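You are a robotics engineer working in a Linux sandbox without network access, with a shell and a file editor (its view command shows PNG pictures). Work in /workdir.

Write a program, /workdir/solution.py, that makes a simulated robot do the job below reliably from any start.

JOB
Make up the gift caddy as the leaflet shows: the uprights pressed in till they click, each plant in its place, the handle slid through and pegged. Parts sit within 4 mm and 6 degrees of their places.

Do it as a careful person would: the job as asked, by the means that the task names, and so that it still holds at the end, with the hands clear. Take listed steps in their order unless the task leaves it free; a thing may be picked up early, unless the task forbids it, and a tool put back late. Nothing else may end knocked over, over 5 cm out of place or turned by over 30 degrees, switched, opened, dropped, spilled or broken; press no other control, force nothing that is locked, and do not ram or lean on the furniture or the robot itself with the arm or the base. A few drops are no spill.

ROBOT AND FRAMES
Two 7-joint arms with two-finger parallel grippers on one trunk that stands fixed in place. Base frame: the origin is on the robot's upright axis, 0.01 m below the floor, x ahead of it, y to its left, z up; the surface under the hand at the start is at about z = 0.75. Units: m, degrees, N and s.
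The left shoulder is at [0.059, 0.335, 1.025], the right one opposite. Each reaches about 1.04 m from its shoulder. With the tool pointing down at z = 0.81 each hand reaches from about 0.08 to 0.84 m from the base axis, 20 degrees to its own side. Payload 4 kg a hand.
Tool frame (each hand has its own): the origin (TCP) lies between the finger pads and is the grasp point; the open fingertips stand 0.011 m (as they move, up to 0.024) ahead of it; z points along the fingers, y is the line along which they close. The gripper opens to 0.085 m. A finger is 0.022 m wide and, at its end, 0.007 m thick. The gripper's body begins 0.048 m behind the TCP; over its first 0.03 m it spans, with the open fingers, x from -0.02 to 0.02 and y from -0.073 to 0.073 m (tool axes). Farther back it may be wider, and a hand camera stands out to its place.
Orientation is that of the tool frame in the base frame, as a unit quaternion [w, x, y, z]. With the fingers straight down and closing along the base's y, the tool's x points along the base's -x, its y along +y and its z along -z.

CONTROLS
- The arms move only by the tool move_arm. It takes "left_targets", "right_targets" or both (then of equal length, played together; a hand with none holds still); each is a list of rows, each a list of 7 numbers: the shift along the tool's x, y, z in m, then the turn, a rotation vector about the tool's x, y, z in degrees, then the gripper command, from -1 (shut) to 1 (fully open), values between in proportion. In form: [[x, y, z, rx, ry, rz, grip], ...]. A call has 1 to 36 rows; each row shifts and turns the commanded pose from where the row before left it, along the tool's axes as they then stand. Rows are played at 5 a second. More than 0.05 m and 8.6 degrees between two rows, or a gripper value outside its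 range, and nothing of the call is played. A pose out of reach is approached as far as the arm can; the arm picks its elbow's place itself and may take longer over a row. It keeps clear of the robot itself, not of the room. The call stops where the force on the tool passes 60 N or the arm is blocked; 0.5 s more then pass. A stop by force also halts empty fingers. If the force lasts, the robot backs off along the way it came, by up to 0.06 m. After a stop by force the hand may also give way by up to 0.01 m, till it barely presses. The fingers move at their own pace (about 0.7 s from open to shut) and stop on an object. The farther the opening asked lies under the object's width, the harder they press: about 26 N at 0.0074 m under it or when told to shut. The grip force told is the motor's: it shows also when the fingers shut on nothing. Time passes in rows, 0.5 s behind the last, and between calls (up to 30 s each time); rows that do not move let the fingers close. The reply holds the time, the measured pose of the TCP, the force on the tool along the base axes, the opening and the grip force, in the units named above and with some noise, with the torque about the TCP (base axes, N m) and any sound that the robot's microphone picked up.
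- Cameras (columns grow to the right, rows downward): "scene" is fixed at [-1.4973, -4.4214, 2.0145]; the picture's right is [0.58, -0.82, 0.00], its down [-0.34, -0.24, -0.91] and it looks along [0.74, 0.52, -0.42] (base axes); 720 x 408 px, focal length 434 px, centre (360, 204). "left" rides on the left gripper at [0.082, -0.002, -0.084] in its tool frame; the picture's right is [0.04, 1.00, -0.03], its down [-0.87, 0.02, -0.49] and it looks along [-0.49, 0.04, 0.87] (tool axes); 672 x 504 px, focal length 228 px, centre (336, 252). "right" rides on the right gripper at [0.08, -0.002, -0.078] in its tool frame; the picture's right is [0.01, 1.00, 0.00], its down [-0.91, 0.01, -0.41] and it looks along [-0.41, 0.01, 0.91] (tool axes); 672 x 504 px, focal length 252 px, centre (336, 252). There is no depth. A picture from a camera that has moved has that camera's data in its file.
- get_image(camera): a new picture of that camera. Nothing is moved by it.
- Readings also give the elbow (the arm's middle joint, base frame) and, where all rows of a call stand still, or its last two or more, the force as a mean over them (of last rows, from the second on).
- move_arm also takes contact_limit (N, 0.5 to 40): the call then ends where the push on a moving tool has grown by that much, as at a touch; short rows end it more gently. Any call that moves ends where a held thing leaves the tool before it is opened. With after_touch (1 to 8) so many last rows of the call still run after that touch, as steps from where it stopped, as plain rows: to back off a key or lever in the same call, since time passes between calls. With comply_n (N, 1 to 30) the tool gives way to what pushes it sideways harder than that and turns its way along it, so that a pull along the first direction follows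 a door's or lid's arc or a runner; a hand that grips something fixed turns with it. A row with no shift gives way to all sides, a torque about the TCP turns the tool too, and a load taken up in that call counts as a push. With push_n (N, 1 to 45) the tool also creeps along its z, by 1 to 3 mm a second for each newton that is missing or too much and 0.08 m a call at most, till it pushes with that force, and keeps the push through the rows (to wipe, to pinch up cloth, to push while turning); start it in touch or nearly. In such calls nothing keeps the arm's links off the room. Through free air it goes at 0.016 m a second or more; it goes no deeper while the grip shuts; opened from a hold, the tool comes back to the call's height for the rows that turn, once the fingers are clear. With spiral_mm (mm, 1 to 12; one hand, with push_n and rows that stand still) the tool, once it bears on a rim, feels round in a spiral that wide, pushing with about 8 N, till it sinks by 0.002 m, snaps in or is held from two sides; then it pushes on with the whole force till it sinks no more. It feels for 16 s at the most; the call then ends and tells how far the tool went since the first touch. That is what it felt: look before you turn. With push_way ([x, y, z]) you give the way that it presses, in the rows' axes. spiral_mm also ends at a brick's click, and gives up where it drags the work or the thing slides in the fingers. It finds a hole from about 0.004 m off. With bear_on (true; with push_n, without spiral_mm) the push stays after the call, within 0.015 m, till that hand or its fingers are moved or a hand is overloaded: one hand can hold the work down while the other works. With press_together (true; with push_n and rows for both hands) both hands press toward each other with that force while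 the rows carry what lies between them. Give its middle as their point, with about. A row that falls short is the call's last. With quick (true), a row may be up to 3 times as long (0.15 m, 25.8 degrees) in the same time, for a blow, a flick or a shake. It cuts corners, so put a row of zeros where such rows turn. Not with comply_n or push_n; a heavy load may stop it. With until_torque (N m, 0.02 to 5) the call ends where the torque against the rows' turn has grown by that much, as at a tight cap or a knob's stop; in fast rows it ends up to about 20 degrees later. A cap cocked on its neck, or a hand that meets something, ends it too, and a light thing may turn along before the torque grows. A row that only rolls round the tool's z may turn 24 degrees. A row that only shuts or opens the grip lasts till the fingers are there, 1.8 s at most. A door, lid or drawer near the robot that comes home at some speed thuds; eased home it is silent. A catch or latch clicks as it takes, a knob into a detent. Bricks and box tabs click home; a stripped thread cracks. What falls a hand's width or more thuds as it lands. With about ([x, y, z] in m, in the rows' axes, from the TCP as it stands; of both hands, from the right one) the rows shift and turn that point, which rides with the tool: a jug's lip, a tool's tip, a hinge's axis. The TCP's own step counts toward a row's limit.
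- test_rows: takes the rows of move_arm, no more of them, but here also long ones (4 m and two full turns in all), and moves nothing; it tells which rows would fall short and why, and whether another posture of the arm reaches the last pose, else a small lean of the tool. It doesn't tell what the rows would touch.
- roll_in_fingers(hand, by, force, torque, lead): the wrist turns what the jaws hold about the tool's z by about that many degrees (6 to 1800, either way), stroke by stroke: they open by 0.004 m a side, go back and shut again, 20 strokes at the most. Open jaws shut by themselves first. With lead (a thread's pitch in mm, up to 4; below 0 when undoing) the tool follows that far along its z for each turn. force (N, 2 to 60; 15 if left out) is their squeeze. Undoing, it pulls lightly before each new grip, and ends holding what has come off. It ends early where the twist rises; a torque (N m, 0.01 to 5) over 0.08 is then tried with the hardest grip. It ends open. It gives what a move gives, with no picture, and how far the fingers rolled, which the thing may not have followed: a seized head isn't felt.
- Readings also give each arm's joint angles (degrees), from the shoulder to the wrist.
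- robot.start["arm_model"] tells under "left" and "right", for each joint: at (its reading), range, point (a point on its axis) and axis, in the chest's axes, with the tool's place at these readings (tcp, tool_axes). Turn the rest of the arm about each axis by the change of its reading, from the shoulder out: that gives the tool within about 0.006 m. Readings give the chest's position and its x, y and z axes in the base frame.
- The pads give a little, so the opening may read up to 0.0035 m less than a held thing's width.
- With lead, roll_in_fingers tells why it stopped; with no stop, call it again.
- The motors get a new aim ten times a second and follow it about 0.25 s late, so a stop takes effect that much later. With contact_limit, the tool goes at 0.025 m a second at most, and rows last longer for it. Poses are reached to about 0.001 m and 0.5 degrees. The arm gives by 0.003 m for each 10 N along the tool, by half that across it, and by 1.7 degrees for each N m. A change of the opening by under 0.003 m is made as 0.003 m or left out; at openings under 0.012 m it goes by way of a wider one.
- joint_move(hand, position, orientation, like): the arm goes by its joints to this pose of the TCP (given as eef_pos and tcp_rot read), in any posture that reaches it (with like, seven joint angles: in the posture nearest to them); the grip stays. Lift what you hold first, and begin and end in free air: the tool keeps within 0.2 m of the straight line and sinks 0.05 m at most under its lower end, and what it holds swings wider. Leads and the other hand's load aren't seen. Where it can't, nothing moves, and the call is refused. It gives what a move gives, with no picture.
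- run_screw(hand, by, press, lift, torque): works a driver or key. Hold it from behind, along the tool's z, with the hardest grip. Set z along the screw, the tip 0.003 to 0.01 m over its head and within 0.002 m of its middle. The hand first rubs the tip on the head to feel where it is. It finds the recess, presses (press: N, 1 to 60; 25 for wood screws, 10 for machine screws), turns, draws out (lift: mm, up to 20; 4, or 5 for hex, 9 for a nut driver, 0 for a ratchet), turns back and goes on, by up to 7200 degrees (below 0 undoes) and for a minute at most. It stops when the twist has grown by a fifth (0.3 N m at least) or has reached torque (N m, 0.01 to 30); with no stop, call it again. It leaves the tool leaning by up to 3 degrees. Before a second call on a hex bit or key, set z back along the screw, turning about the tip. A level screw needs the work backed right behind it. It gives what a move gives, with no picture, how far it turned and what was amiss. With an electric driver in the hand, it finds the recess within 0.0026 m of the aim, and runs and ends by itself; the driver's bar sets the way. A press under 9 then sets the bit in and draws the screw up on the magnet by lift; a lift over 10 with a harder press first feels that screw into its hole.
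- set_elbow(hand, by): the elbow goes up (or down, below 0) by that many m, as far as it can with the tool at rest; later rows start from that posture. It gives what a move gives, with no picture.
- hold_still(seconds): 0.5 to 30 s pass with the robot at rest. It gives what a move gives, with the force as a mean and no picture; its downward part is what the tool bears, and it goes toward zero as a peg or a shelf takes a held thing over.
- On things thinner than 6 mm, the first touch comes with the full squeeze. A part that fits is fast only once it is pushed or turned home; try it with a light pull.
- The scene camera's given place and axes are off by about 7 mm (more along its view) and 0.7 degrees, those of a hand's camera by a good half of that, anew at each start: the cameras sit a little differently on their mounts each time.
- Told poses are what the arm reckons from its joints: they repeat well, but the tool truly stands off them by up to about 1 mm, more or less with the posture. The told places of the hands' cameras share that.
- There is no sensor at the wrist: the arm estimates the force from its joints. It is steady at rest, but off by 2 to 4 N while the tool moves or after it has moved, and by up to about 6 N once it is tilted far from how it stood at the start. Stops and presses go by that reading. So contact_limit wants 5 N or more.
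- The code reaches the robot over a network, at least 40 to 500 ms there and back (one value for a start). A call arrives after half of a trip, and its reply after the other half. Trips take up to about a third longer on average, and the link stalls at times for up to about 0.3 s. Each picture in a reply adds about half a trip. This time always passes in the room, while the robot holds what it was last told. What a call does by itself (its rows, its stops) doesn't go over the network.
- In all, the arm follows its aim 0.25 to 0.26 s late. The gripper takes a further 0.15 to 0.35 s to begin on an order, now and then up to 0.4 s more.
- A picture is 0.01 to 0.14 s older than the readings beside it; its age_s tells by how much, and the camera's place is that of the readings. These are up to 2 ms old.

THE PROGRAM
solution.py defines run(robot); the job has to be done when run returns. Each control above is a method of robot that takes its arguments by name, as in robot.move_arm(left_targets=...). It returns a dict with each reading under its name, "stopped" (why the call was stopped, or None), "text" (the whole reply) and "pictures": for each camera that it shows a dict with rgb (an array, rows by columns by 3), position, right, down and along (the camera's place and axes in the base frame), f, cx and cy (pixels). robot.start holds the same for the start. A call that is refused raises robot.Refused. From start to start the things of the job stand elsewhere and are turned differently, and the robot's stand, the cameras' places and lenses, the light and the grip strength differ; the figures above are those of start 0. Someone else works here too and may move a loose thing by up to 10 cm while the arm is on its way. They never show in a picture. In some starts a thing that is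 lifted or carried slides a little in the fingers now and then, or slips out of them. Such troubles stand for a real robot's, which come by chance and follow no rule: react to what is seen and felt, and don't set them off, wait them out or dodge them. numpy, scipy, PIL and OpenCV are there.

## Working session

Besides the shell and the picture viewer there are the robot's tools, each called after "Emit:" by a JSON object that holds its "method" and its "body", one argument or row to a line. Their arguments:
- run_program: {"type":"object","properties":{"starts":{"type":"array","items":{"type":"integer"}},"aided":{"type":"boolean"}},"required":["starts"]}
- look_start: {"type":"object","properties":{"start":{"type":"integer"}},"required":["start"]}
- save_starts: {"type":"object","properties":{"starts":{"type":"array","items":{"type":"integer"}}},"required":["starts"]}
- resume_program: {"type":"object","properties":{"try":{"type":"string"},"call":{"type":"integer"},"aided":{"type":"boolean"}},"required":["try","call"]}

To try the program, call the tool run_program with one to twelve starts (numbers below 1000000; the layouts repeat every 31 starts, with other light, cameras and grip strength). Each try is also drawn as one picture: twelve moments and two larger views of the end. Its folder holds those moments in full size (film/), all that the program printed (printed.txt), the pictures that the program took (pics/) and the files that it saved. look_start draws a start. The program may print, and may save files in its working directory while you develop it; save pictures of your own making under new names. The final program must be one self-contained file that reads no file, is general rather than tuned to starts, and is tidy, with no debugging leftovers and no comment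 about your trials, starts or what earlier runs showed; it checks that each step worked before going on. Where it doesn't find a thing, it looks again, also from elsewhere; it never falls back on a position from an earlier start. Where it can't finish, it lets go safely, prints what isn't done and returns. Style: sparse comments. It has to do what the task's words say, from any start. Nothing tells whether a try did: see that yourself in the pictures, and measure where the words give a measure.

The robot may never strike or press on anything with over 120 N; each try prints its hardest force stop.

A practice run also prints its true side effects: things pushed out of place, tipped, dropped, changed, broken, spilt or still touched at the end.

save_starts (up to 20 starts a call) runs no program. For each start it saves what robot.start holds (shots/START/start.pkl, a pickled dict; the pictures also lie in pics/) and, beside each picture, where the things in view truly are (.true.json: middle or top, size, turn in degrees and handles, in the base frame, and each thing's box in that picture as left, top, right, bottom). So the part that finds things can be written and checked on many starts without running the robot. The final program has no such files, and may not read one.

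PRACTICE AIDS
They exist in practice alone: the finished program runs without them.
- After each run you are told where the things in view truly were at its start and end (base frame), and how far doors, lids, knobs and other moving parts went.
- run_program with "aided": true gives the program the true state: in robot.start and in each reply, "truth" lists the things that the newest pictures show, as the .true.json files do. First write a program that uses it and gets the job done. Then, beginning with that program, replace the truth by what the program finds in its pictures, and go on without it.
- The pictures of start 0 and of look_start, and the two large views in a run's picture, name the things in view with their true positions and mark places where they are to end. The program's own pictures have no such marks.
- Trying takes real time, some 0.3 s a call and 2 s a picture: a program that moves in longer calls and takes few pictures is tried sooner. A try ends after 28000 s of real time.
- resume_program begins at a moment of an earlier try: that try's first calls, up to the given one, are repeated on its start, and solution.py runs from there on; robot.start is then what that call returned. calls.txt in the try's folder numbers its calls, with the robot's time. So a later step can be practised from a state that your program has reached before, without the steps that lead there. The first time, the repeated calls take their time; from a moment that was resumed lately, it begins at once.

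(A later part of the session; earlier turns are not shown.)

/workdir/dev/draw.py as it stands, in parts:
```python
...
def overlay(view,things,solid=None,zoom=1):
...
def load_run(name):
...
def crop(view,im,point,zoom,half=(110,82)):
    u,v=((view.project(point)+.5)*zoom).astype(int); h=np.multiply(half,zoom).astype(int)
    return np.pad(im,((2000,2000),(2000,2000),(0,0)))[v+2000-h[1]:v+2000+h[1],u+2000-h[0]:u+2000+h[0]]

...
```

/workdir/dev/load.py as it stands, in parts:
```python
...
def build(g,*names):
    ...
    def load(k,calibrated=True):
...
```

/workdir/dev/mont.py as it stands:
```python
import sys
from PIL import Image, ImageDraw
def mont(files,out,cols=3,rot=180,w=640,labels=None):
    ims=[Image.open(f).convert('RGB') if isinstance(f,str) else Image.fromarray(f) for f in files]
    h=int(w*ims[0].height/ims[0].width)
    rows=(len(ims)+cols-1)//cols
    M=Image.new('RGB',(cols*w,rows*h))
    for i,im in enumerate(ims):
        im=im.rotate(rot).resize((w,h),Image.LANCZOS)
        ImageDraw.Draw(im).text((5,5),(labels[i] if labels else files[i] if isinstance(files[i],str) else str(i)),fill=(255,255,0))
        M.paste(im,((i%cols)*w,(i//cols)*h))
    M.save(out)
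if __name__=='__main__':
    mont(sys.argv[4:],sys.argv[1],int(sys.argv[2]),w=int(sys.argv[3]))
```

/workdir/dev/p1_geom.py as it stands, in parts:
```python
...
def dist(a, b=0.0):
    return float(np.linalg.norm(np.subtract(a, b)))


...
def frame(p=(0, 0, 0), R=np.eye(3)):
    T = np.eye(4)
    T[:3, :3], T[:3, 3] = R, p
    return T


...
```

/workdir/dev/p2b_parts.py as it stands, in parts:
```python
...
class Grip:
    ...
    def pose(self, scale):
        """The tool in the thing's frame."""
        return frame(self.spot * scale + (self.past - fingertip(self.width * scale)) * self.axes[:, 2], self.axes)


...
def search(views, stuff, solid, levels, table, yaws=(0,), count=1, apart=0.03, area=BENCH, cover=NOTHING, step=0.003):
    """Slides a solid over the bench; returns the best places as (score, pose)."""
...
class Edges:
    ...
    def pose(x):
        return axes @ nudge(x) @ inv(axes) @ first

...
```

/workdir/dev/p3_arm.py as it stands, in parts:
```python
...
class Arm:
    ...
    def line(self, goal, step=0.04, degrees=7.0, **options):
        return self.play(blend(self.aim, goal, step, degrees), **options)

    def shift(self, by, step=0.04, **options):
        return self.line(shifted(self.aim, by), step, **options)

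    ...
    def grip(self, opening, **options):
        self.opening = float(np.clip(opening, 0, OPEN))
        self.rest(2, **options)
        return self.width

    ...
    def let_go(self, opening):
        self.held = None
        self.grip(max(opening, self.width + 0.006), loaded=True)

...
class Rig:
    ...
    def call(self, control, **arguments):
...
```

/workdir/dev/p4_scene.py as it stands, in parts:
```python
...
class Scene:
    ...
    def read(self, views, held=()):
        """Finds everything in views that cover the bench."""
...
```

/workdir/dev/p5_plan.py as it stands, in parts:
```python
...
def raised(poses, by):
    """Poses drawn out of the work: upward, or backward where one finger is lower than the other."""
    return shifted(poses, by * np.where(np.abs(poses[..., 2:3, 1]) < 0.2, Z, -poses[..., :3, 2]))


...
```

```bash
cd /workdir; ls runs | tail -14; awk '$1>=395 && $1<=470' runs/029_start32/log.txt | cut -c1-170 | head -60
```

```text
028_start4
028_start7
029_start11
029_start13
029_start14
029_start15
029_start31
029_start32
029_start33
029_start35
029_start36
029_start39
029_start43
029_start7
397 695 poise [0.4 -0.7 -0.2]
398 698 feel False -0.2899 [-0.8 -0.3 1.3]
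398 698 down 2.92
404 706 watch right [-80.8 17.2 214.7]
404 706 refit caddy q0.79 d [-1.1 0.1 -0.2] [-0.0 0.0 0.2] err [-1.8 0.3 0.4] tilt 0
404 706 check handle q0.89 d [0.0 1.6 -0.8] [0.6 0.3 0.2] err [-1.1 0.9 -0.9] tilt 0
404 706 off [-3.7 0.4 -1.3]
404 706 refit caddy q0.80 d [0.0 -0.0 -0.1] [-0.0 0.0 0.0] err [-1.8 0.3 0.3] tilt 0
404 706 check peg q0.94 d [-0.2 0.7 -0.6] [-0.4 0.1 0.0] err [-2.7 1.2 0.0] tilt 0
404 706 off [-0.7 -0.2 -0.6]
404 706 PLAN right handle [608.9 -201.2] w16 lean 0 short 0 worth 8.4 seat [0.0 0.0 165.5]
415 736 feel False -0.388 [0.2 -0.2 1.5]
416 737 grip 16 15.73 26.6
423 746 watch right [-36.3 -34.6 130.8]
423 746 refit caddy q0.88 d [0.7 -0.1 0.0] [0.0 -0.0 -0.0] err [-1.2 0.2 0.3] tilt 0
423 746 check handle q0.95 d [-0.4 0.1 0.9] [-0.3 0.2 -0.2] err [-1.0 1.1 -0.1] tilt 0
423 746 off [-0.1 0.0 -0.4]
423 746 PLAN right peg [489.9 -297.8] w16 lean 0 short 3 worth 4.9 seat [133.0 0.0 148.8]
427 767 refit peg q0.92 d [-0.2 0.7 0.0] [-0.0 -0.0 -0.0] err [-1.3 1.9 0.7] tilt 0
430 770 refit peg q0.89 d [-0.4 -0.5 0.1] [0.0 -0.0 -0.1] err [-1.7 1.4 0.8] tilt 0
432 773 feel False -0.366 [0.0 -0.2 0.5]
433 774 grip 15.2 15.73 26.5
439 783 refit caddy q0.89 d [-0.0 -0.1 0.1] [0.0 0.0 -0.1] err [-1.2 0.1 0.4] tilt 0
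443 795 watch left [-145.3 83.9 64.9]
443 795 refit caddy q0.83 d [0.3 0.2 0.3] [-0.0 0.0 -0.0] err [-0.9 0.2 0.6] tilt 0
443 795 refit caddy q0.81 d [-0.0 0.1 0.2] [-0.0 0.0 0.0] err [-0.9 0.3 0.8] tilt 0
443 795 check handle q0.96 d [-0.6 -0.7 0.1] [-0.2 -0.0 0.0] err [-1.4 0.6 0.5] tilt 0
443 795 off [0.6 -0.5 -0.3]
443 795 in hand peg q0.73 d [0.1 -1.1 -1.3] [0.3 -0.1 -0.0] err [-0.9 1.0 -0.3] tilt 1
443 795 miss [-0.4 0.8] 58.01
448 799 refit caddy q0.81 d [-0.1 -0.0 0.1] [-0.0 0.0 0.0] err [-1.0 0.3 0.9] tilt 0
448 799 refit caddy q0.80 d [-0.0 0.0 0.1] [-0.0 0.0 0.0] err [-1.0 0.3 0.9] tilt 0
448 799 check handle q0.98 d [0.2 -0.0 -0.2] [-0.1 0.0 -0.1] err [-1.3 0.6 0.4] tilt 0
448 799 off [0.6 -0.4 -0.6]
448 799 in hand peg q0.68 d [-0.1 -0.2 -0.4] [-0.6 -0.1 -0.0] err [-0.6 0.9 -0.9] tilt 1
448 799 miss [0.1 0.3] 38.37
452 805 poise [-0.1 0.1 -0.2]
453 807 feel False 0.0204 [-1.1 0.7 0.2]
453 807 down 3.183
459 817 watch right [-8.1 -8.7 139.1]
459 817 refit caddy q0.86 d [-0.8 -0.1 -0.2] [0.0 -0.0 -0.1] err [-1.8 1.2 0.7] tilt 0
459 817 check handle q0.93 d [1.1 0.3 0.0] [0.0 0.0 0.1] err [-0.9 0.7 0.2] tilt 0
459 817 off [0.2 0.8 -0.6]
459 817 refit caddy q0.82 d [0.0 0.0 -0.2] [0.0 -0.0 0.0] err [-1.7 1.2 0.5] tilt 0
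459 817 check peg q0.92 d [-0.2 -1.0 2.9] [-0.5 -0.5 -0.0] err [-1.4 0.4 2.2] tilt 0
459 817 off [1.0 -0.2 2.9]
465 832 check peg q0.58 d [0.1 0.1 -4.5] [-0.0 0.0 0.0] err [-1.3 0.5 -2.3] tilt 0
465 832 off [0.9 -0.0 -1.6]
469 839 push 8 None [-1.2 -0.4 8.1] [] [0.6 0.2 -3.8]
```

```bash
cd /workdir; n=$(grep -n "PLAN.*peg" runs/029_start14/log.txt | head -1 | cut -d: -f1); tail -n +$n runs/029_start14/log.txt | grep -v "check .*heather\|check red" | cut -c1-170 | head -70
```

```text
359 716 PLAN right peg [509.9 -379.5] w16 lean -12 short 3 worth 4.6 seat [133.0 0.0 148.8]
364 738 refit peg q0.95 d [-0.0 0.4 -0.1] [-0.0 0.0 0.0] err [-1.1 0.9 1.0] tilt 0
367 742 refit peg q0.73 d [0.2 0.1 -0.3] [-0.0 0.0 -0.0] err [-1.0 1.0 0.7] tilt 0
369 746 feel False 0.02011 [2.0 0.4 0.0]
370 748 grip 14.8 15.23 26.4
376 758 refit caddy q0.62 d [0.3 -0.8 -0.1] [0.0 0.0 0.0] err [-0.9 -0.1 0.8] tilt 0
381 771 watch left [-186.1 106.6 82.2]
381 771 refit caddy q0.80 d [0.2 -0.2 0.2] [0.0 0.0 0.2] err [-0.7 -0.3 1.0] tilt 0
381 771 refit caddy q0.79 d [-0.1 0.1 0.1] [0.0 -0.0 -0.0] err [-0.7 -0.3 1.2] tilt 0
381 771 check handle q0.92 d [-1.2 1.9 -0.4] [0.3 0.0 0.0] err [-1.3 1.6 0.5] tilt 0
381 771 off [-3.1 0.2 -0.1]
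381 771 TROUBLE the handle: it has slid along
381 771 PLAN right peg [728.3 -402.6] w16 lean -12 short 0 worth 5.9 None
387 788 refit caddy q0.87 d [-0.2 1.8 -0.1] [-0.0 -0.0 -0.2] err [-0.9 1.5 1.1] tilt 0
390 796 watch left [16.4 214.3 82.3]
390 796 refit caddy q0.73 d [-0.2 0.8 1.3] [0.0 0.0 -0.1] err [-1.1 2.3 2.4] tilt 0
390 796 in hand peg q0.87 d [0.5 -0.2 -1.1] [-0.8 -1.0 0.0] err [-1.1 0.8 0.8] tilt 0
390 796 miss [-0.2 0.5] 148.7
395 804 poise [0.4 0.0 0.2]
396 805 feel False 3.766 [-3.2 -0.9 5.3]
396 805 down -0.474
440 898 check upright q0.92 d [1.0 0.0 -0.2] [0.0 -0.2 0.2] err [-1.2 0.2 1.1] tilt 0
440 898 off [0.2 0.6 0.5]
440 898 check upright q0.95 d [-0.2 0.1 -0.0] [-0.1 0.2 -0.1] err [-1.0 1.1 0.7] tilt 0
440 898 off [0.1 -0.2 0.2]
440 898 check handle q0.86 d [0.6 -1.1 -0.9] [0.3 0.3 0.3] err [-1.5 1.4 0.3] tilt 0
440 898 off [-1.8 0.4 -1.0]
440 898 found red [7.0 6.2]
440 898 PLAN right peg [699.0 -544.7] w16 lean 24 short 16 worth 4.3 seat [133.0 0.0 148.8]
444 933 refit peg q1.00 d [0.4 -0.2 -0.0] [0.0 0.0 0.0] err [-0.5 1.1 1.1] tilt 0
447 937 refit peg q1.00 d [-0.0 -0.7 -0.1] [0.0 0.0 0.0] err [-0.6 0.4 1.0] tilt 0
449 941 feel False -0.5277 [0.6 -0.5 1.8]
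450 942 grip 15.1 15.23 27
455 950 refit caddy q0.85 d [0.5 -0.2 -0.1] [0.0 0.0 -0.0] err [-0.9 0.4 1.8] tilt 0
459 963 watch left [-185.6 108.7 82.5]
459 963 refit caddy q0.73 d [-1.0 -0.7 -0.4] [-0.0 -0.0 0.3] err [-1.9 -0.3 1.3] tilt 0
459 963 refit caddy q0.70 d [-0.0 0.0 -0.2] [-0.0 -0.0 0.0] err [-2.0 -0.3 1.1] tilt 0
459 963 check handle q0.70 d [0.9 0.5 -0.3] [-0.2 0.1 -0.3] err [-1.1 1.0 -0.7] tilt 0
459 963 off [-2.1 1.4 -1.3]
459 963 in hand peg q0.85 d [0.8 -1.0 -3.9] [-0.7 -0.3 0.0] err [0.4 1.2 -0.3] tilt 1
459 963 miss [-0.2 0.6] 56.78
464 968 refit caddy q0.66 d [0.3 -0.2 -0.3] [0.0 -0.0 0.1] err [-1.6 -0.4 0.9] tilt 0
464 968 refit caddy q0.67 d [0.0 -0.0 -0.1] [0.0 -0.0 -0.0] err [-1.6 -0.4 0.8] tilt 0
464 968 check handle q0.65 d [0.4 -1.2 0.1] [-0.1 0.1 -0.2] err [-0.4 -0.4 -1.0] tilt 0
464 968 off [-0.8 1.4 -1.3]
464 968 in hand peg q0.82 d [-0.1 -0.6 -0.2] [0.9 0.4 -0.0] err [0.2 -0.4 -0.0] tilt 1
464 968 miss [0.9 -0.9] 37.22
468 975 poise [0.1 -0.3 -0.0]
469 977 feel False -0.07598 [0.8 -0.5 1.7]
469 977 down 16.26
476 989 watch right [-79.8 -27.7 112.1]
476 989 check handle q0.71 d [3.4 -9.2 -0.1] [0.1 -0.0 0.2] err [0.0 0.4 -1.1] tilt 0
476 989 off [9.1 1.8 -1.4]
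476 989 check peg q0.97 d [-0.3 0.2 -1.3] [-0.0 -0.2 -0.0] err [-0.5 1.1 -1.9] tilt 0
476 989 off [-0.3 -0.3 -1.3]
476 989 PLAN right handle [694.0 -291.6] w16 lean 24 short 0 worth 7.8 seat [0.0 0.0 165.5]
486 1015 feel False 0.06248 [0.6 0.6 -0.3]
487 1016 grip 15.1 15.23 26.7
491 1022 TROUBLE no view of the work
533 1119 check upright q0.89 d [-0.4 0.1 1.1] [-0.0 0.1 0.1] err [-1.2 0.2 1.0] tilt 0
533 1119 off [0.0 0.2 1.1]
533 1119 check upright q0.93 d [-0.3 -0.3 1.1] [-0.2 0.0 -0.0] err [-1.0 1.0 0.6] tilt 0
533 1119 off [0.3 -0.5 1.1]
533 1119 check handle q0.84 d [-1.3 0.1 1.2] [0.1 -0.1 0.5] err [-0.7 1.0 0.2] tilt 0
533 1119 off [-0.5 0.5 -0.3]
533 1119 check peg q0.34 d [-0.3 2.1 -3.4] [-0.4 -0.3 0.0] err [1.5 -4.6 -4.1] tilt 0
533 1119 found red [7.0]
533 1119 found red [5.0 5.0 4.2 4.1 4.1 4.0 3.9 3.2]
533 1119 stray peg q1.00 d [0.0 0.0 0.0] [0.0 0.0 0.0] err [10.2 9.0 8.7] tilt 0
533 1119 TROUBLE no peg within reach
```

```bash
cd /workdir; grep -E "^ *(469|47[0-6])[ :.]" runs/029_start14/calls.txt | cut -c1-420; cat dev/tl.py
```

```text
469 976.9 s move_arm
470 978.6 s move_arm
471 979.9 s move_arm
472 981.1 s move_arm
473 984.9 s joint_move
474 986.8 s joint_move
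475 988.9 s move_arm
476 989.3 s get_image
import pickle,sys
D=pickle.load(open(f'/workdir/runs/{sys.argv[1]}/views.pkl','rb')); last={}
for d in D:
    for t in d['truth'] or []:
        if t['name'] in sys.argv[2:] and 'centre' in t:
            c=[round(v*1000,1) for v in t['centre']]
            if t['name'] not in last or max(abs(a-b) for a,b in zip(c,last[t['name']]))>1.0: print(d['n'],t['name'],c,t.get('turn'),t.get('tilt')); last[t['name']]=c
```

```bash
cd /workdir/dev; mkdir -p bak/r029; cp p*.py debug.py bak/r029/; cat build.sh; cat > x_slide.py <<'EOF'


def run(robot):
    rig = Rig(robot); arm = rig.arms['right']
    def tr(tag):
        r = rig.call('get_image', camera='right')
        o = []
        for t in r['truth']:
            if t['name'] in ('handle bar', 'handle peg') and t['centre'][2] > 0.85: o.append((np.round(np.array(t['centre']) * 1000, 1).tolist(), t.get('tilt')))
        print(tag, o, np.round(arm.pose[:3, 3] * 1000, 1), round(arm.width * 1000, 1), arm.force)
    print(np.round(arm.pose[:3, :3], 2))
    tr('start')
    arm.opening = 0.0
    arm.let_go(0.01523 + 0.009); tr('open')
    start = arm.pose
    arm.line(raised(start, 0.02), 0.01); tr('up20')
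    arm.line(raised(start, 0.06), 0.025); tr('up60')
EOF
cat p1_geom.py p2_vision.py p2b_parts.py p3_arm.py p4_scene.py p5_plan.py x_slide.py > ../solution.py
```

```text
#!/bin/bash
cd /workdir/dev
cat p1_geom.py p2_vision.py p2b_parts.py p3_arm.py p4_scene.py p5_plan.py p6_job.py "$@" > ../solution.py
python -c "import ast;ast.parse(open('../solution.py').read())" && wc -l ../solution.py
```

Emit:
{"method": "resume_program", "body": {
  "try": "029_start14",
  "call": 469,
  "aided": true
}}

```text
start 14: the program ran to its end; ended at 983 s after 7 calls; force stops 0; side effects: none; picture: runs/030_start14/film.png
truly, at the start (base frame, m): plant caddy middle [0.691, -0.283, 0.762], turned -72.0 degrees; mini heather middle [0.783, -0.054, 0.81], turned -23.0 degrees; mini cyclamen middle [0.708, 0.156, 0.799], turned -114.0 degrees; mini heather middle [0.561, -0.072, 0.807], turned -100.0 degrees; mini heather middle [0.582, 0.154, 0.807], turned 102.0 degrees; mini cyclamen middle [0.547, 0.05, 0.799], turned -85.0 degrees; mini heather middle [0.759, 0.058, 0.81], turned -121.0 degrees; handle peg middle [0.511, -0.38, 0.764], turned -97.0 degrees; handle bar middle [0.502, -0.123, 0.753], turned 90.0 degrees; handle upright middle [0.623, -0.516, 0.837], turned 91.0 degrees; handle upright middle [0.624, -0.578, 0.837], turned 91.0 degrees; parts holder middle [0.624, -0.588, 0.756], turned -89.0 degrees
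truly, at the end (base frame, m): plant caddy middle [0.691, -0.283, 0.762], turned -72.0 degrees; mini heather middle [0.75, -0.331, 0.815], turned -95.0 degrees; mini cyclamen middle [0.652, -0.295, 0.805], turned -157.0 degrees; mini heather middle [0.71, -0.209, 0.813], turned -127.0 degrees; mini heather middle [0.671, -0.357, 0.813], turned 41.0 degrees; mini cyclamen middle [0.731, -0.269, 0.805], turned -126.0 degrees; mini heather middle [0.631, -0.232, 0.815], turned -86.0 degrees; handle peg middle [0.632, -0.03, 0.764], turned -11.0 degrees; handle peg middle [0.683, -0.654, 0.751], turned 169.0 degrees; handle bar middle [0.696, -0.299, 0.901], turned 108.0 degrees; handle upright middle [0.658, -0.18, 0.839], turned 108.0 degrees; handle upright middle [0.724, -0.386, 0.839], turned 108.0 degrees; parts holder middle [0.624, -0.588, 0.756], turned -89.0 degrees; leaflet middle [0.988, -0.124, 0.869], turned -101.0 degrees
truly, parts that move: card punnet right inner wall turns from 90 (shut) to 0 (open) degrees: -0 at the start, -0 to -0 on the way, -0 at the end; card punnet right wall top turns from 90 (shut) to 0 (open) degrees: -0 at the start, -0 to -0 on the way, -0 at the end; card punnet right outer wall turns from 90 (shut) to 0 (open) degrees: 0 at the start, 0 to 0 on the way, 0 at the end; card punnet right front ear turns from 90 (shut) to 0 (open) degrees: 0 at the start, 0 to 0 on the way, 0 at the end
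[[ 0.27 -0.95  0.12]
 [-0.87 -0.3  -0.39]
 [ 0.41 -0.   -0.91]]
start [([729.0, -402.0, 921.0], 1), ([691.0, -282.0, 901.0], 0)] [ 727.3 -396.9  953.8] 14.8 [-1.   0.3  2.4]
open [([696.0, -299.0, 901.0], 0)] [ 727.2 -396.8  953.8] 24.4 [-0.9  0.3  2.3]
up20 [([696.0, -299.0, 901.0], 0)] [ 727.  -397.2  974.3] 24.4 [-2.1 -0.4  0.5]
up60 [([696.0, -299.0, 901.0], 0)] [ 726.9 -397.1 1013.4] 24.4 [-1.5  0.4  0.8]
```

```bash
cd /workdir/dev; cat > pegstat.py <<'EOF'
import glob,re,sys,pickle,numpy as np
for f in sorted(glob.glob(f'/workdir/runs/{sys.argv[1]}_start*/log.txt')):
    L=open(f).read().splitlines()
    try: D=pickle.load(open(f.replace('log.txt','views.pkl'),'rb'))
    except Exception: continue
    bar=[(d['n'],np.array(t['centre'])*1000) for d in D for t in d['truth'] or [] if t['name']=='handle bar' and 'centre' in t]
    plan=None
    for l in L:
        if 'PLAN' in l: plan=l if (' peg ' in l and 'seat' in l) else None
        if plan and ' down ' in l:
            n=int(l.split()[0]); a=[c for k,c in bar if k<=n]; b=[c for k,c in bar if k>n]
            m=re.search(r'lean (\S+) short (\S+)',plan)
            if a and b: print(f.split('/')[3],n,'lean',m[1],'short',m[2],'down',l.split()[3],'moved %.0f'%np.linalg.norm(b[0]-a[-1]))
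EOF
python pegstat.py '02[3-9]' | awk '{k=$6; s[k]=s[k]" "$10"("$4")"} END{for(k in s) print "short",k,":",s[k]}'
```

```text
short 3 :  5(0) 0(0) 0(0) 0(0) 0(0) 1(0) 0(0) 0(0) 0(0) 1(0) 0(0) 0(0) 0(0) 0(0) 0(0) 0(0) 1(0) 0(12) 1(0) 0(12) 0(0) 1(0) 6(0) 1(0) 0(0) 0(12) 0(0) 1(0) 0(0) 0(12) 1(0) 0(0) 3(0) 0(0) 5(12) 0(24) 2(0) 0(0) 0(0) 0(0) 0(0) 5(0) 0(0) 0(0) 0(0) 0(0) 0(0)
short 16 :  1(35) 0(-45) 1(-45) 0(-45) 10(24) 5(35)
short 17 :  1(24) 1(35) 5(-35) 2(-35) 7(24) 0(35)
short 18 :  6(24) 0(-35) 0(24) 2(24) 0(-45) 0(24) 0(45) 0(24) 0(35)
```

```bash
cd /workdir/dev; python pegstat.py '02[3-9]' | awk '$10>=3'; cat > x_slide.py <<'EOF'


def run(robot):
    rig = Rig(robot); arm = min(rig.arms.values(), key=lambda a: a.width)
    def tr(tag):
        r = rig.call('get_image', camera=arm.name)
        o = []
        for t in r['truth']:
            if t['name'] in ('handle bar', 'handle peg') and t['centre'][2] > 0.85: o.append((np.round(np.array(t['centre']) * 1000, 1).tolist(), t.get('tilt')))
        print(tag, o, np.round(arm.pose[:3, 3] * 1000, 1), round(arm.width * 1000, 1), arm.force, rig.heard)
    tr('start')
    arm.opening = 0.0
    w = arm.width
    if DOWN:
        print(arm.shift(-DOWN * Z, 0.002, contact_limit=6, loaded=True)); tr('down')
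    arm.let_go(w + 0.009); tr('open')
    start = arm.pose
    arm.line(raised(start, 0.02), 0.01); tr('up20')
EOF
(cat p1_geom.py p2_vision.py p2b_parts.py p3_arm.py p4_scene.py p5_plan.py x_slide.py; echo DOWN=0) > ../solution.py
```

```text
023_start13 445 lean 0 short 3 down True moved 5
027_start9 474 lean 24 short 18 down False moved 6
028_start11 494 lean 0 short 3 down 2.259 moved 6
028_start4 590 lean -35 short 17 down 17.28 moved 5
029_start13 388 lean 0 short 3 down 3.183 moved 3
029_start14 469 lean 24 short 16 down 16.26 moved 10
029_start15 391 lean 35 short 16 down 16.02 moved 5
029_start15 447 lean 12 short 3 down 3.753 moved 5
029_start33 409 lean 24 short 17 down 17.44 moved 7
029_start36 857 lean 0 short 3 down 2.663 moved 5
```

Emit:
{"method": "resume_program", "body": {
  "try": "028_start11",
  "call": 494,
  "aided": true
}}

```text
start 11: the program ran to its end; ended at 882 s after 5 calls; force stops 0; side effects: none; picture: runs/031_start11/film.png
truly, at the start (base frame, m): plant caddy middle [0.553, -0.307, 0.768], turned -84.0 degrees; mini heather middle [0.687, 0.012, 0.818], turned 117.0 degrees; mini cyclamen middle [0.531, 0.058, 0.807], turned 64.0 degrees; mini heather middle [0.617, -0.036, 0.815], turned -129.0 degrees; mini heather middle [0.4, -0.372, 0.815], turned -10.0 degrees; mini cyclamen middle [0.688, -0.088, 0.807], turned -56.0 degrees; mini heather middle [0.657, 0.13, 0.818], turned -7.0 degrees; handle peg middle [0.75, -0.523, 0.769], turned -46.0 degrees; handle peg middle [0.363, -0.453, 0.769], turned -39.0 degrees; handle bar middle [0.42, -0.145, 0.758], turned -99.0 degrees; handle upright middle [0.481, -0.496, 0.847], turned 107.0 degrees; handle upright middle [0.5, -0.559, 0.847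], turned 107.0 degrees; parts holder middle [0.503, -0.569, 0.761], turned -73.0 degrees
truly, at the end (base frame, m): plant caddy middle [0.553, -0.307, 0.768], turned -84.0 degrees; mini heather middle [0.5, -0.242, 0.824], turned 139.0 degrees; mini cyclamen middle [0.597, -0.302, 0.813], turned 28.0 degrees; mini heather middle [0.59, -0.232, 0.821], turned 150.0 degrees; mini heather middle [0.516, -0.38, 0.821], turned 91.0 degrees; mini cyclamen middle [0.508, -0.313, 0.813], turned 10.0 degrees; mini heather middle [0.606, -0.37, 0.824], turned -106.0 degrees; handle peg middle [0.568, -0.44, 0.919], turned 15.0 degrees; handle peg middle [0.537, -0.172, 0.919], turned -18.0 degrees; handle bar middle [0.553, -0.306, 0.915], turned -83.0 degrees; handle upright middle [0.54, -0.193, 0.849], turned 97.0 degrees; handle upright middle [0.566, -0.421, 0.849], turned 96.0 degrees; leaflet middle [0.917, -0.25, 0.891], turned -106.0 degrees
truly, parts that move: card punnet right inner wall turns from 90 (shut) to 0 (open) degrees: -0 at the start, -0 to -0 on the way, -0 at the end; card punnet right wall top turns from 90 (shut) to 0 (open) degrees: -0 at the start, -0 to -0 on the way, -0 at the end; card punnet right front ear turns from 90 (shut) to 0 (open) degrees: 0 at the start, 0 to 0 on the way, 0 at the end
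start [([568.0, -440.0, 919.0], 0), ([536.0, -171.0, 923.0], 1), ([553.0, -306.0, 915.0], 0)] [ 535.6 -167.1  955. ] 16.0 [ 1.3  2.2 -2.5] []
open [([568.0, -440.0, 919.0], 0), ([537.0, -172.0, 919.0], 0), ([553.0, -306.0, 915.0], 0)] [ 535.6 -166.7  955.4] 24.5 [ 1.4  2.1 -2.5] []
up20 [([568.0, -440.0, 919.0], 0), ([537.0, -172.0, 919.0], 0), ([553.0, -306.0, 915.0], 0)] [ 535.4 -167.   976.5] 24.5 [ 0.8  0.9 -3.2] []
```

```bash
cd /workdir/dev; cat > x_slide.py <<'EOF'


def run(robot):
    rig = Rig(robot); arm = min(rig.arms.values(), key=lambda a: a.width); rng = np.random.default_rng(1)
    def tr():
        r = rig.call('get_image', camera=arm.name)
        bar = [np.array(t['centre']) for t in r['truth'] if t['name'] == 'handle bar'][0]
        peg = min([np.array(t['centre']) for t in r['truth'] if t['name'] == 'handle peg'], key=lambda c: dist(c, arm.pose[:3, 3]))
        return bar, peg
    bar, peg = tr(); arm.opening = 0.0; w = arm.width
    hold = arm.pose[:3, 3] - peg; R = arm.pose[:3, :3]
    arm.let_go(w + 0.009); out = {0: [], 3: []}
    for k in range(60):
        h = (0, 3)[k % 2]
        bar, peg = tr() if k == 0 else (b2, p2)
        if peg[2] < 0.9: print('lost'); break
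        arm.line(frame(peg + hold, R), 0.01); arm.grip(0.0)
        arm.shift(0.008 * Z + np.r_[rng.normal(size=2) * 0.0004, 0], 0.004, loaded=True)
        arm.shift(-(0.0085 if h == 0 else 0.005) * Z, 0.004, contact_limit=7, loaded=True)
        b1, p1 = tr()
        arm.let_go(w + 0.009)
        b2, p2 = tr()
        out[h].append('%.0f/%.0f' % ((p1 - p2)[2] * 1000, dist(b1, b2) * 1000))
    for h in out: print(h, ' '.join(out[h]))
EOF
(cat p1_geom.py p2_vision.py p2b_parts.py p3_arm.py p4_scene.py p5_plan.py x_slide.py) > ../solution.py
```

```text
(no output)
```

Emit:
{"method": "resume_program", "body": {
  "try": "028_start11",
  "call": 494,
  "aided": true
}}

```text
start 11: the program ran to its end; ended at 1322 s after 423 calls; force stops 0; side effects: none; picture: runs/032_start11/film.png
truly, at the start (base frame, m): plant caddy middle [0.553, -0.307, 0.768], turned -84.0 degrees; mini heather middle [0.687, 0.012, 0.818], turned 117.0 degrees; mini cyclamen middle [0.531, 0.058, 0.807], turned 64.0 degrees; mini heather middle [0.617, -0.036, 0.815], turned -129.0 degrees; mini heather middle [0.4, -0.372, 0.815], turned -10.0 degrees; mini cyclamen middle [0.688, -0.088, 0.807], turned -56.0 degrees; mini heather middle [0.657, 0.13, 0.818], turned -7.0 degrees; handle peg middle [0.75, -0.523, 0.769], turned -46.0 degrees; handle peg middle [0.363, -0.453, 0.769], turned -39.0 degrees; handle bar middle [0.42, -0.145, 0.758], turned -99.0 degrees; handle upright middle [0.481, -0.496, 0.847], turned 107.0 degrees; handle upright middle [0.5, -0.559, 0.847], turned 107.0 degrees; parts holder middle [0.503, -0.569, 0.761], turned -73.0 degrees
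truly, at the end (base frame, m): plant caddy middle [0.556, -0.305, 0.768], turned -85.0 degrees; mini heather middle [0.504, -0.24, 0.824], turned 137.0 degrees; mini cyclamen middle [0.6, -0.302, 0.813], turned 27.0 degrees; mini heather middle [0.595, -0.232, 0.821], turned 149.0 degrees; mini heather middle [0.518, -0.377, 0.821], turned 89.0 degrees; mini cyclamen middle [0.511, -0.311, 0.813], turned 9.0 degrees; mini heather middle [0.607, -0.37, 0.824], turned -108.0 degrees; handle peg middle [0.546, -0.175, 0.919], turned 88.0 degrees; handle bar middle [0.557, -0.31, 0.915], turned -85.0 degrees; handle upright middle [0.546, -0.191, 0.849], turned 95.0 degrees; handle upright middle [0.566, -0.42, 0.849], turned 95.0 degrees; leaflet middle [0.917, -0.25, 0.891], turned -106.0 degrees; parts holder middle [0.503, -0.569, 0.761], turned -73.0 degrees
0 0/0 1/0 0/0 0/0 0/0 0/0 0/0 0/0 0/0 0/0 0/1 0/0 0/0 0/0 0/0 0/0 0/0 0/0 1/0 0/0 0/0 0/0 0/0 0/0 0/0 0/0 0/0 0/1 0/0 0/0
3 3/0 3/0 3/0 3/0 4/0 4/0 3/0 4/0 4/0 3/0 4/0 4/0 4/0 4/0 3/0 4/0 4/0 3/0 4/0 4/0 4/7 4/10 4/0 4/0 4/0 4/0 3/0 4/0 4/0 3/0
```

```bash
cd /workdir; grep -E "PLAN|TROUBLE| \* |down|in hand .*heather|stray|watch|found plant|check .*heather" runs/029_start36/log.txt | awk '$1>=150 && $1<=700' | cut -c1-150 | awk '!($3=="check" && $6>0.8)' | head -90
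```

```text
180 351 found plant [7.8 7.7 7.2 6.7 6.2]
180 351 found plant [5.4 5.0 5.0 4.8 4.0 3.8 3.8 3.5]
180 351 stray white heather q1.00 d [0.0 0.0 0.0] [0.0 0.0 0.0] err [17.4 15.9 18.1] tilt 89
180 351 PLAN right white heather [412.6 -294.5] w53 lean 36 short 0 worth 5.0 seat [-68.0 44.0 6.0]
192 407  * move_arm stopped in row 2 (right hand): the held thing left the tool; the commanded pose is now the None [(51.7, 1.5)]
206 430 watch left [56.7 118.1 51.1]
206 430 in hand white heather q0.51 d [-1.2 -5.8 5.7] [-7.0 -0.6 0.6] err [3.5 -1.5 32.2] tilt 154
214 442 down 27.5
218 444 in hand white heather q0.42 d [0.7 11.9 -9.7] [4.1 -0.4 -0.9] err [4.0 -0.5 23.1] tilt 162
223 451  * move_arm stopped in row 3 (right hand): the force on the tool changed by as much as was asked; the  pop [(46.4, 19.8)]
224 452  * move_arm stopped in row 3 (right hand): the force on the tool changed by as much as was asked; the  snap [(46.4, 20.5)]
225 454 down 51.08
229 455 in hand white heather q0.26 d [1.1 11.2 -16.8] [5.4 -0.1 -0.9] err [5.4 4.6 4.8] tilt 157
229 455 TROUBLE the white heather can't be made out in the fingers
251 499 found plant [7.7 7.1 6.8 6.1 5.9]
251 499 PLAN right white heather [502.9 -525.9] w53 lean 36 short 0 worth 5.4 seat [-68.0 44.0 6.0]
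259 530 watch left [-97.1 54.9 84.2]
259 530 in hand white heather q0.57 d [5.2 11.4 -13.2] [8.2 -3.4 -0.5] err [4.6 -0.2 7.4] tilt 156
259 530 TROUBLE the white heather has turned in the fingers
280 574 found plant [7.3 6.7 6.3 5.6 5.4]
280 574 PLAN right white heather [508.9 -508.4] w53 lean 36 short 0 worth 5.5 None
287 603 watch left [-212.3 32.2 82.1]
287 603 in hand white heather q0.54 d [-0.6 8.2 3.1] [0.5 -0.4 -0.3] err [1.7 10.5 13.6] tilt 145
293 612 down 2.691
338 705 found plant [7.4 7.4 7.0 6.1 5.8]
338 705 found plant [7.6 7.5 7.4 7.3 5.1 5.0 5.0 5.0]
338 705 stray white heather q1.00 d [0.0 0.0 0.0] [0.0 0.0 0.0] err [1.3 -0.2 1.0] tilt 83
338 705 PLAN left white heather [684.8 214.9] w53 lean 65 short 0 worth 1.4 seat [-68.0 44.0 6.0]
365 796 watch right [24.6 -166.1 64.4]
365 796 in hand white heather q0.91 d [-0.8 -0.7 0.6] [0.9 -0.6 0.6] err [-0.1 -1.3 0.2] tilt 1
371 803 down 32.64
375 805 in hand white heather q0.83 d [4.1 5.3 -15.0] [2.6 -1.9 1.4] err [-0.9 1.3 -16.4] tilt 5
380 813 down 17.38
385 818 check white heather 0.6645 1
385 818 PLAN right purple heather [492.6 191.9] w53 lean -12 short 0 worth 6.3 seat [68.0 44.0 6.0]
414 870 down -0.7717
419 876 PLAN right red cyclamen [395.8 76.6] w53 lean 0 short 0 worth 6.6 seat [0.0 44.0 6.0]
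445 913 down 0.02395
450 919 PLAN left purple heather [667.3 135.8] w53 lean -12 short 0 worth 6.5 seat [-68.0 -44.0 6.0]
477 970 down 0.3104
482 976 PLAN right red cyclamen [498.6 80.3] w53 lean 0 short 0 worth 6.4 seat [0.0 -44.0 6.0]
510 1024 down 0.3348
515 1030 PLAN left white heather [573.3 161.4] w53 lean -65 short 0 worth 4.8 None
532 1071  * move_arm stopped in row 4 (left hand): the held thing left the tool; the commanded pose is now the  None [(50.8, 0.0)]
533 1073 TROUBLE the white heather slipped out of the fingers
577 1157 found plant [8.5 8.3 8.3 8.2 4.6 4.5 4.3 4.3]
577 1157 stray white heather q1.00 d [0.0 0.0 0.0] [0.0 0.0 0.0] err [1.0 -0.6 1.0] tilt 83
577 1157 PLAN left white heather [572.2 103.8] w53 lean 80 short 0 worth 4.4 None
600 1222 watch right [31.7 -212.1 82.2]
600 1222 in hand white heather q0.76 d [-2.4 -1.4 -0.4] [-0.6 0.7 -0.7] err [-0.6 1.1 0.6] tilt 1
606 1232 down -0.2946
651 1325 found plant [6.3]
651 1325 PLAN right white heather [491.6 79.4] w53 lean -12 short 0 worth 5.9 seat [68.0 -44.0 6.0]
678 1393 down -0.107
683 1399 PLAN left handle [401.2 -133.4] w16 lean 12 short 0 worth 5.4 seat [0.0 0.0 165.5]
```

```bash
cd /workdir; grep -l " pop" runs/02*/log.txt | tr '\n' ' '; echo; grep -h " \* " runs/02[3-9]*/log.txt | sed -E 's/.* (None|[a-z]+) \[[^]]*\]$/\1/' | sort | uniq -c; grep -hE "in hand .*(heather|cyclamen)" runs/02[3-9]*/log.txt | sed -E 's/.* q([0-9.]+) .*err \[(.*)\] tilt (.*)/\1 \2 \3/' | awk '{e=sqrt($2*$2+$3*$3+$4*$4); printf "%s/%.0f/%s\n",$1,e,$5}' | sort | tr '\n' ' '; echo; cat dev/t_stray.py dev/load.py; cat dev/t_a.py
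```

```text
runs/029_start36/log.txt 
     28 None
      1 pop
     77 snap
      8 thud
0.26/9/157 0.42/23/162 0.51/32/154 0.53/1/5 0.54/17/145 0.57/9/156 0.62/3/0 0.65/17/7 0.65/7/1 0.67/1/1 0.68/0/4 0.68/14/3 0.68/2/1 0.69/2/5 0.72/1/0 0.72/4/0 0.73/1/4 0.74/1/2 0.75/1/1 0.76/1/0 0.76/1/1 0.77/1/0 0.78/1/2 0.78/2/1 0.79/1/0 0.79/1/1 0.79/1/3 0.79/2/0 0.79/2/5 0.79/6/1 0.80/2/0 0.80/2/0 0.80/2/0 0.81/2/0 0.81/2/0 0.81/2/0 0.82/2/0 0.82/2/0 0.82/2/1 0.82/2/1 0.82/3/4 0.83/1/0 0.83/16/5 0.83/2/1 0.83/3/1 0.83/4/0 0.84/0/1 0.84/2/1 0.85/1/1 0.86/1/0 0.86/2/0 0.86/2/1 0.87/1/1 0.87/2/1 0.87/2/2 0.88/1/0 0.88/1/1 0.88/2/0 0.90/2/0 0.91/0/0 0.91/1/1 0.91/1/1 0.91/2/0 0.93/1/0 0.93/1/3 0.93/2/0 0.93/2/0 0.93/2/0 0.95/2/0 0.95/3/0 0.97/0/0 0.97/2/0 0.97/4/0 1.00/2/1 
from load import *
from mont import mont
import time
build(globals(),'p1_geom','p2_vision','p2b_parts','p3_arm','p4_scene','draw')
def note(*w):
    if w[0] is True and w[1]=='found': print('  ',w[2],w[3].round(1))
    if isinstance(w[0],str) and w[0]=='stray':
        t=min((t for v in V for t in v.d['truth'] if 'centre' in t),key=lambda t:dist(t['centre'],w[1].middle)); print('  stray',w[1].shape.name,(w[1].middle*1000).round(),t['name'],round(dist(t['centre'],w[1].middle)*1000),t.get('tilt'))
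for a in sys.argv[1:]:
    run,n=a.split(':'); n=int(n); R=load_run(run); K=[k for k in R if k<=n][-13:]; V=[R[k] for k in K]; S=V[-1].scene; t=time.time(); print(a); S.read(V); print('  t',round(time.time()-t),[(t.shape.name,(t.pose[:2,3]*1000).round()) for t in S.loose if t.shape in PLANTS])
import pickle,sys,time,os
def src(*names):
    return '\n'.join(open(f'/workdir/dev/{n}.py').read() for n in names)
def build(g,*names):
    code=src(*names); open('/tmp/built_%d.py'%os.getpid(),'w').write(code)
    exec(compile(code,'/tmp/built_%d.py'%os.getpid(),'exec'),g)
    g['np'].set_printoptions(precision=4,suppress=True,linewidth=200)
    def load(k,calibrated=True):
        np=g['np']; d=pickle.load(open(f'/workdir/data/{k}.pkl','rb'))
        corr={h:np.eye(4) for h in ('left','right')}; z=None
        if calibrated: corr,z=pickle.load(open(f'/workdir/data/cal{k}.pkl','rb'))
        L={h:g['Lens']() for h in corr}
        for h in corr: L[h].correction=corr[h]
        V=[g['View'](L[v['hand']],v['picture'],v['told'],v['tool'],g['Solid'](*v['blind'].values())) for v in d['views']]
        for v,w in zip(V,d['views']): v.hand=w['hand']
        if calibrated: g['balance'](V,z)
        T={}
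        for t in d['truth']:
            if 'size' in t and not any(np.linalg.norm(np.subtract(t['centre'],u['centre']))<0.005 for u in T.get(t['name'],[])): T.setdefault(t['name'],[]).append(t)
        return V,T,z
    g['load']=load
ALL=[31]+list(range(1,20))
from load import *
import glob
build(globals(),'p1_geom','p2_vision','p2b_parts','p3_arm','p4_scene','p5_plan','draw')
for f in sorted(glob.glob(f'/workdir/runs/029_start{sys.argv[1]}*/views.pkl')):
    run=f.split('/')[3]; R=load_run(run); K=sorted(R); S=R[K[-1]].scene
    def m(V,S,k):
        p=S.seats[k].part; c=S.cover(p); known=solid_of(S.things,p)
        P=np.array([(x,y,z) for x,y in circle(0.008,count=6) for z in (0.07,0.085,0.1)])*p.scale
        Q=np.array([carry(p.pose@frame(0.02*Z,R@turn(Y,40)),P) for R in spins(16)])
        H=(hull(V,'plant',Q,c)*(known.distance(Q)>0.005)).mean(1)
        return p.shape.name[0]+'%d/%d'%(hull(V,'plant',carry(p.pose,P),c).mean()*100,H.max()*100)
    print(run[9:],*[m([R[n] for n in K[-13:]],S,k) for k in range(2,8)],flush=True)
    if '36' in run: print([m([R[n] for n in K if n<=e][-13:],R[e].scene,2) for e in (577,651,827)])
```

```bash
cd /workdir/dev; cat show.py; cat draw.py | head -60; python - <<'EOF'
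import pickle
D=pickle.load(open('/workdir/runs/029_start36/views.pkl','rb'))
print([(d['n'],d['hand'][0]) for d in D if 130<d['n']<195])
d=[d for d in D if d['n']==180][0]
print([t for t in d['truth'] if t.get('tilt',0)>30])
EOF
```

```text
from load import *
from mont import mont
build(globals(),'p1_geom','p2_vision','p2b_parts','p3_arm','p4_scene','draw')
R=load_run(sys.argv[1]); ims=[]; N=[]
for a in sys.argv[2:]:
    n=int(a.rstrip('zpt')); n=min(R,key=lambda k:abs(k-n)); v=R[n]; S=v.scene; N.append(str(n))
    things=S.things if S.caddy and 'p' not in a else []
    zoom=3*a.count('z')
    if zoom: ims.append(crop(v,overlay(v,things,zoom=zoom),v.held.point(BAR_END*(v.held.shape is BAR),0,0) if v.held else carry(v.tool,(0,0,.03)),zoom,(330/zoom,246/zoom)))
    else: ims.append(overlay(v,things))
mont(ims,'/tmp/m.png',min(3,len(ims)) if len(ims)!=4 else 2,w=660 if len(ims)<5 else 520,labels=N,rot=0)
def load_scene(k):
    d=pickle.load(open(f'/workdir/data/scene{k}.pkl','rb')); S=Scene(); S.table,S.scale=d['table'],d['scale']
    shapes={s.name:s for s in [CADDY,LEAFLET,UPRIGHT,BAR,PEG,*PLANTS]}
    th=[Thing(shapes[n],p,s) for n,p,s in d['things']]; S.caddy,S.leaflet,S.loose=th[0],th[1],th[2:]; S.clutter=Solid(*d['clutter']); S.bare=d['bare']; return S
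def overlay(view,things,solid=None,zoom=1):
    im=cv2.resize(view.rgb,None,fx=zoom,fy=zoom,interpolation=cv2.INTER_CUBIC)
    def dot(P,c):
        for u,v in view.project(P):
            if view.framed(np.array([u,v])): cv2.circle(im,(int((u+.5)*zoom),int((v+.5)*zoom)),int(zoom>2)+int(zoom>5),c,-1)
    for t in things:
        o=t.shape.outline; P=carry(t.pose,o[:,:3]*t.scale); s=unit(view.eye-P)
        f=np.stack([((o[:,k:k+3]@t.pose[:3,:3].T)*s).sum(1) for k in (6,9)])
        dot(P[(f.max(0)>0)&((f.min(0)<0)|(o[:,12]>0))],(0,255,255))
    if solid is not None and len(solid.radius): dot(solid.balls(0.004)[0],(255,255,0))
    return im
def load_run(name):
    D=pickle.load(open(f'/workdir/runs/{name}/views.pkl','rb')); shapes={s.name:s for s in [CADDY,LEAFLET,UPRIGHT,BAR,PEG,*PLANTS]}; out={}
    last={d['hand']:d['lens'] for d in D}
    for d in D:
        L=Lens(); L.correction,L.cast=last[d['hand']] if not d['things'] else d['lens']
        v=View(L,dict(rgb=cv2.imdecode(d['png'],1),f=d['f'],cx=d['centre'][0],cy=d['centre'][1]),d['told'],d['tool'],Solid(*d['blind'])); v.d=d
        S=Scene(); S.table,S.scale=d['table'],d['scale']
        if d['things']:
            th=[Thing(shapes[n],p,s) for n,p,s in d['things']]; S.caddy,S.leaflet,S.loose=th[0],th[1],th[2:]
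        for s,(p,f) in zip(S.seats,d.get('seats',[])): s.part,s.done=(None if p is None else Thing(s.shape,p,S.scale)),f
        for s,f in zip(S.seats,d.get('filled',[])):
            if f: s.part,s.done=Thing(s.shape,S.place(s),S.scale),True
        if 'clutter' in d: S.clutter=Solid(*d['clutter'])
        v.scene=S; v.held=next((S.things[i+('filled' in d)] for i in d['held'].values()),None); out[d['n']]=v
    return out
def crop(view,im,point,zoom,half=(110,82)):
    u,v=((view.project(point)+.5)*zoom).astype(int); h=np.multiply(half,zoom).astype(int)
    return np.pad(im,((2000,2000),(2000,2000),(0,0)))[v+2000-h[1]:v+2000+h[1],u+2000-h[0]:u+2000+h[0]]

def show_edges(view,thing,reach,cover,zoom,im=None):
    if im is None: im=cv2.resize(np.clip(view.rgb*1.5,0,255).astype(np.uint8),None,fx=zoom,fy=zoom,interpolation=cv2.INTER_CUBIC)
    e=Edges(view,thing,reach,cover); P=view.project(carry(thing.pose,e.local*thing.scale)); m=e.misses(thing.pose,thing.scale)
    for p,n,d in zip(P,e.normal,m):
        a,b=((p+.5)*zoom).astype(int),((p-n*d+.5)*zoom).astype(int)
        cv2.line(im,tuple(map(int,a)),tuple(map(int,b)),(255,255,0),1); cv2.circle(im,tuple(map(int,a)),2,(0,255,255),-1)
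    return im
[(141, 'r'), (144, 'r'), (148, 'r'), (151, 'r'), (154, 'r'), (157, 'r'), (160, 'r'), (165, 'l'), (168, 'l'), (171, 'l'), (174, 'l'), (177, 'l'), (180, 'l'), (184, 'r'), (187, 'r')]
[{'name': 'mini heather', 'centre': [0.45, -0.277, 0.798], 'size': [0.06, 0.059, 0.142], 'yaw': 104.0, 'tilt': 89, 'foot_top_z': [0.758, 0.839]}]
```

```bash
cd /workdir/dev; cat > t_b.py <<'EOF'
from load import *
from mont import mont
build(globals(),'p1_geom','p2_vision','p2b_parts','p3_arm','p4_scene','draw')
R=load_run('029_start36'); S=R[184].scene; ims=[];N=[]
for n in (141,144,148,151,160,174,184,187):
    v=R[n]; ims.append(crop(v,overlay(v,S.things,zoom=2),np.array([0.45,-0.277,0.798]),2,(110,82))); N.append(str(n))
mont(ims,'/tmp/m.png',4,w=400,labels=N,rot=0)
EOF
python t_b.py; awk '$1>=120 && $1<=140' ../runs/029_start36/log.txt | cut -c1-160
```

```text
126 248 feel False 0.1084 [-0.8 -0.3 -2.2]
132 254 grip 55.6 56.48 17.3
136 260  * joint_move stopped (right hand): the held thing left the tool; the commanded pose is now the measured thud [(51.2, 0.2)]
137 262 TROUBLE the white heather slipped out of the fingers
```

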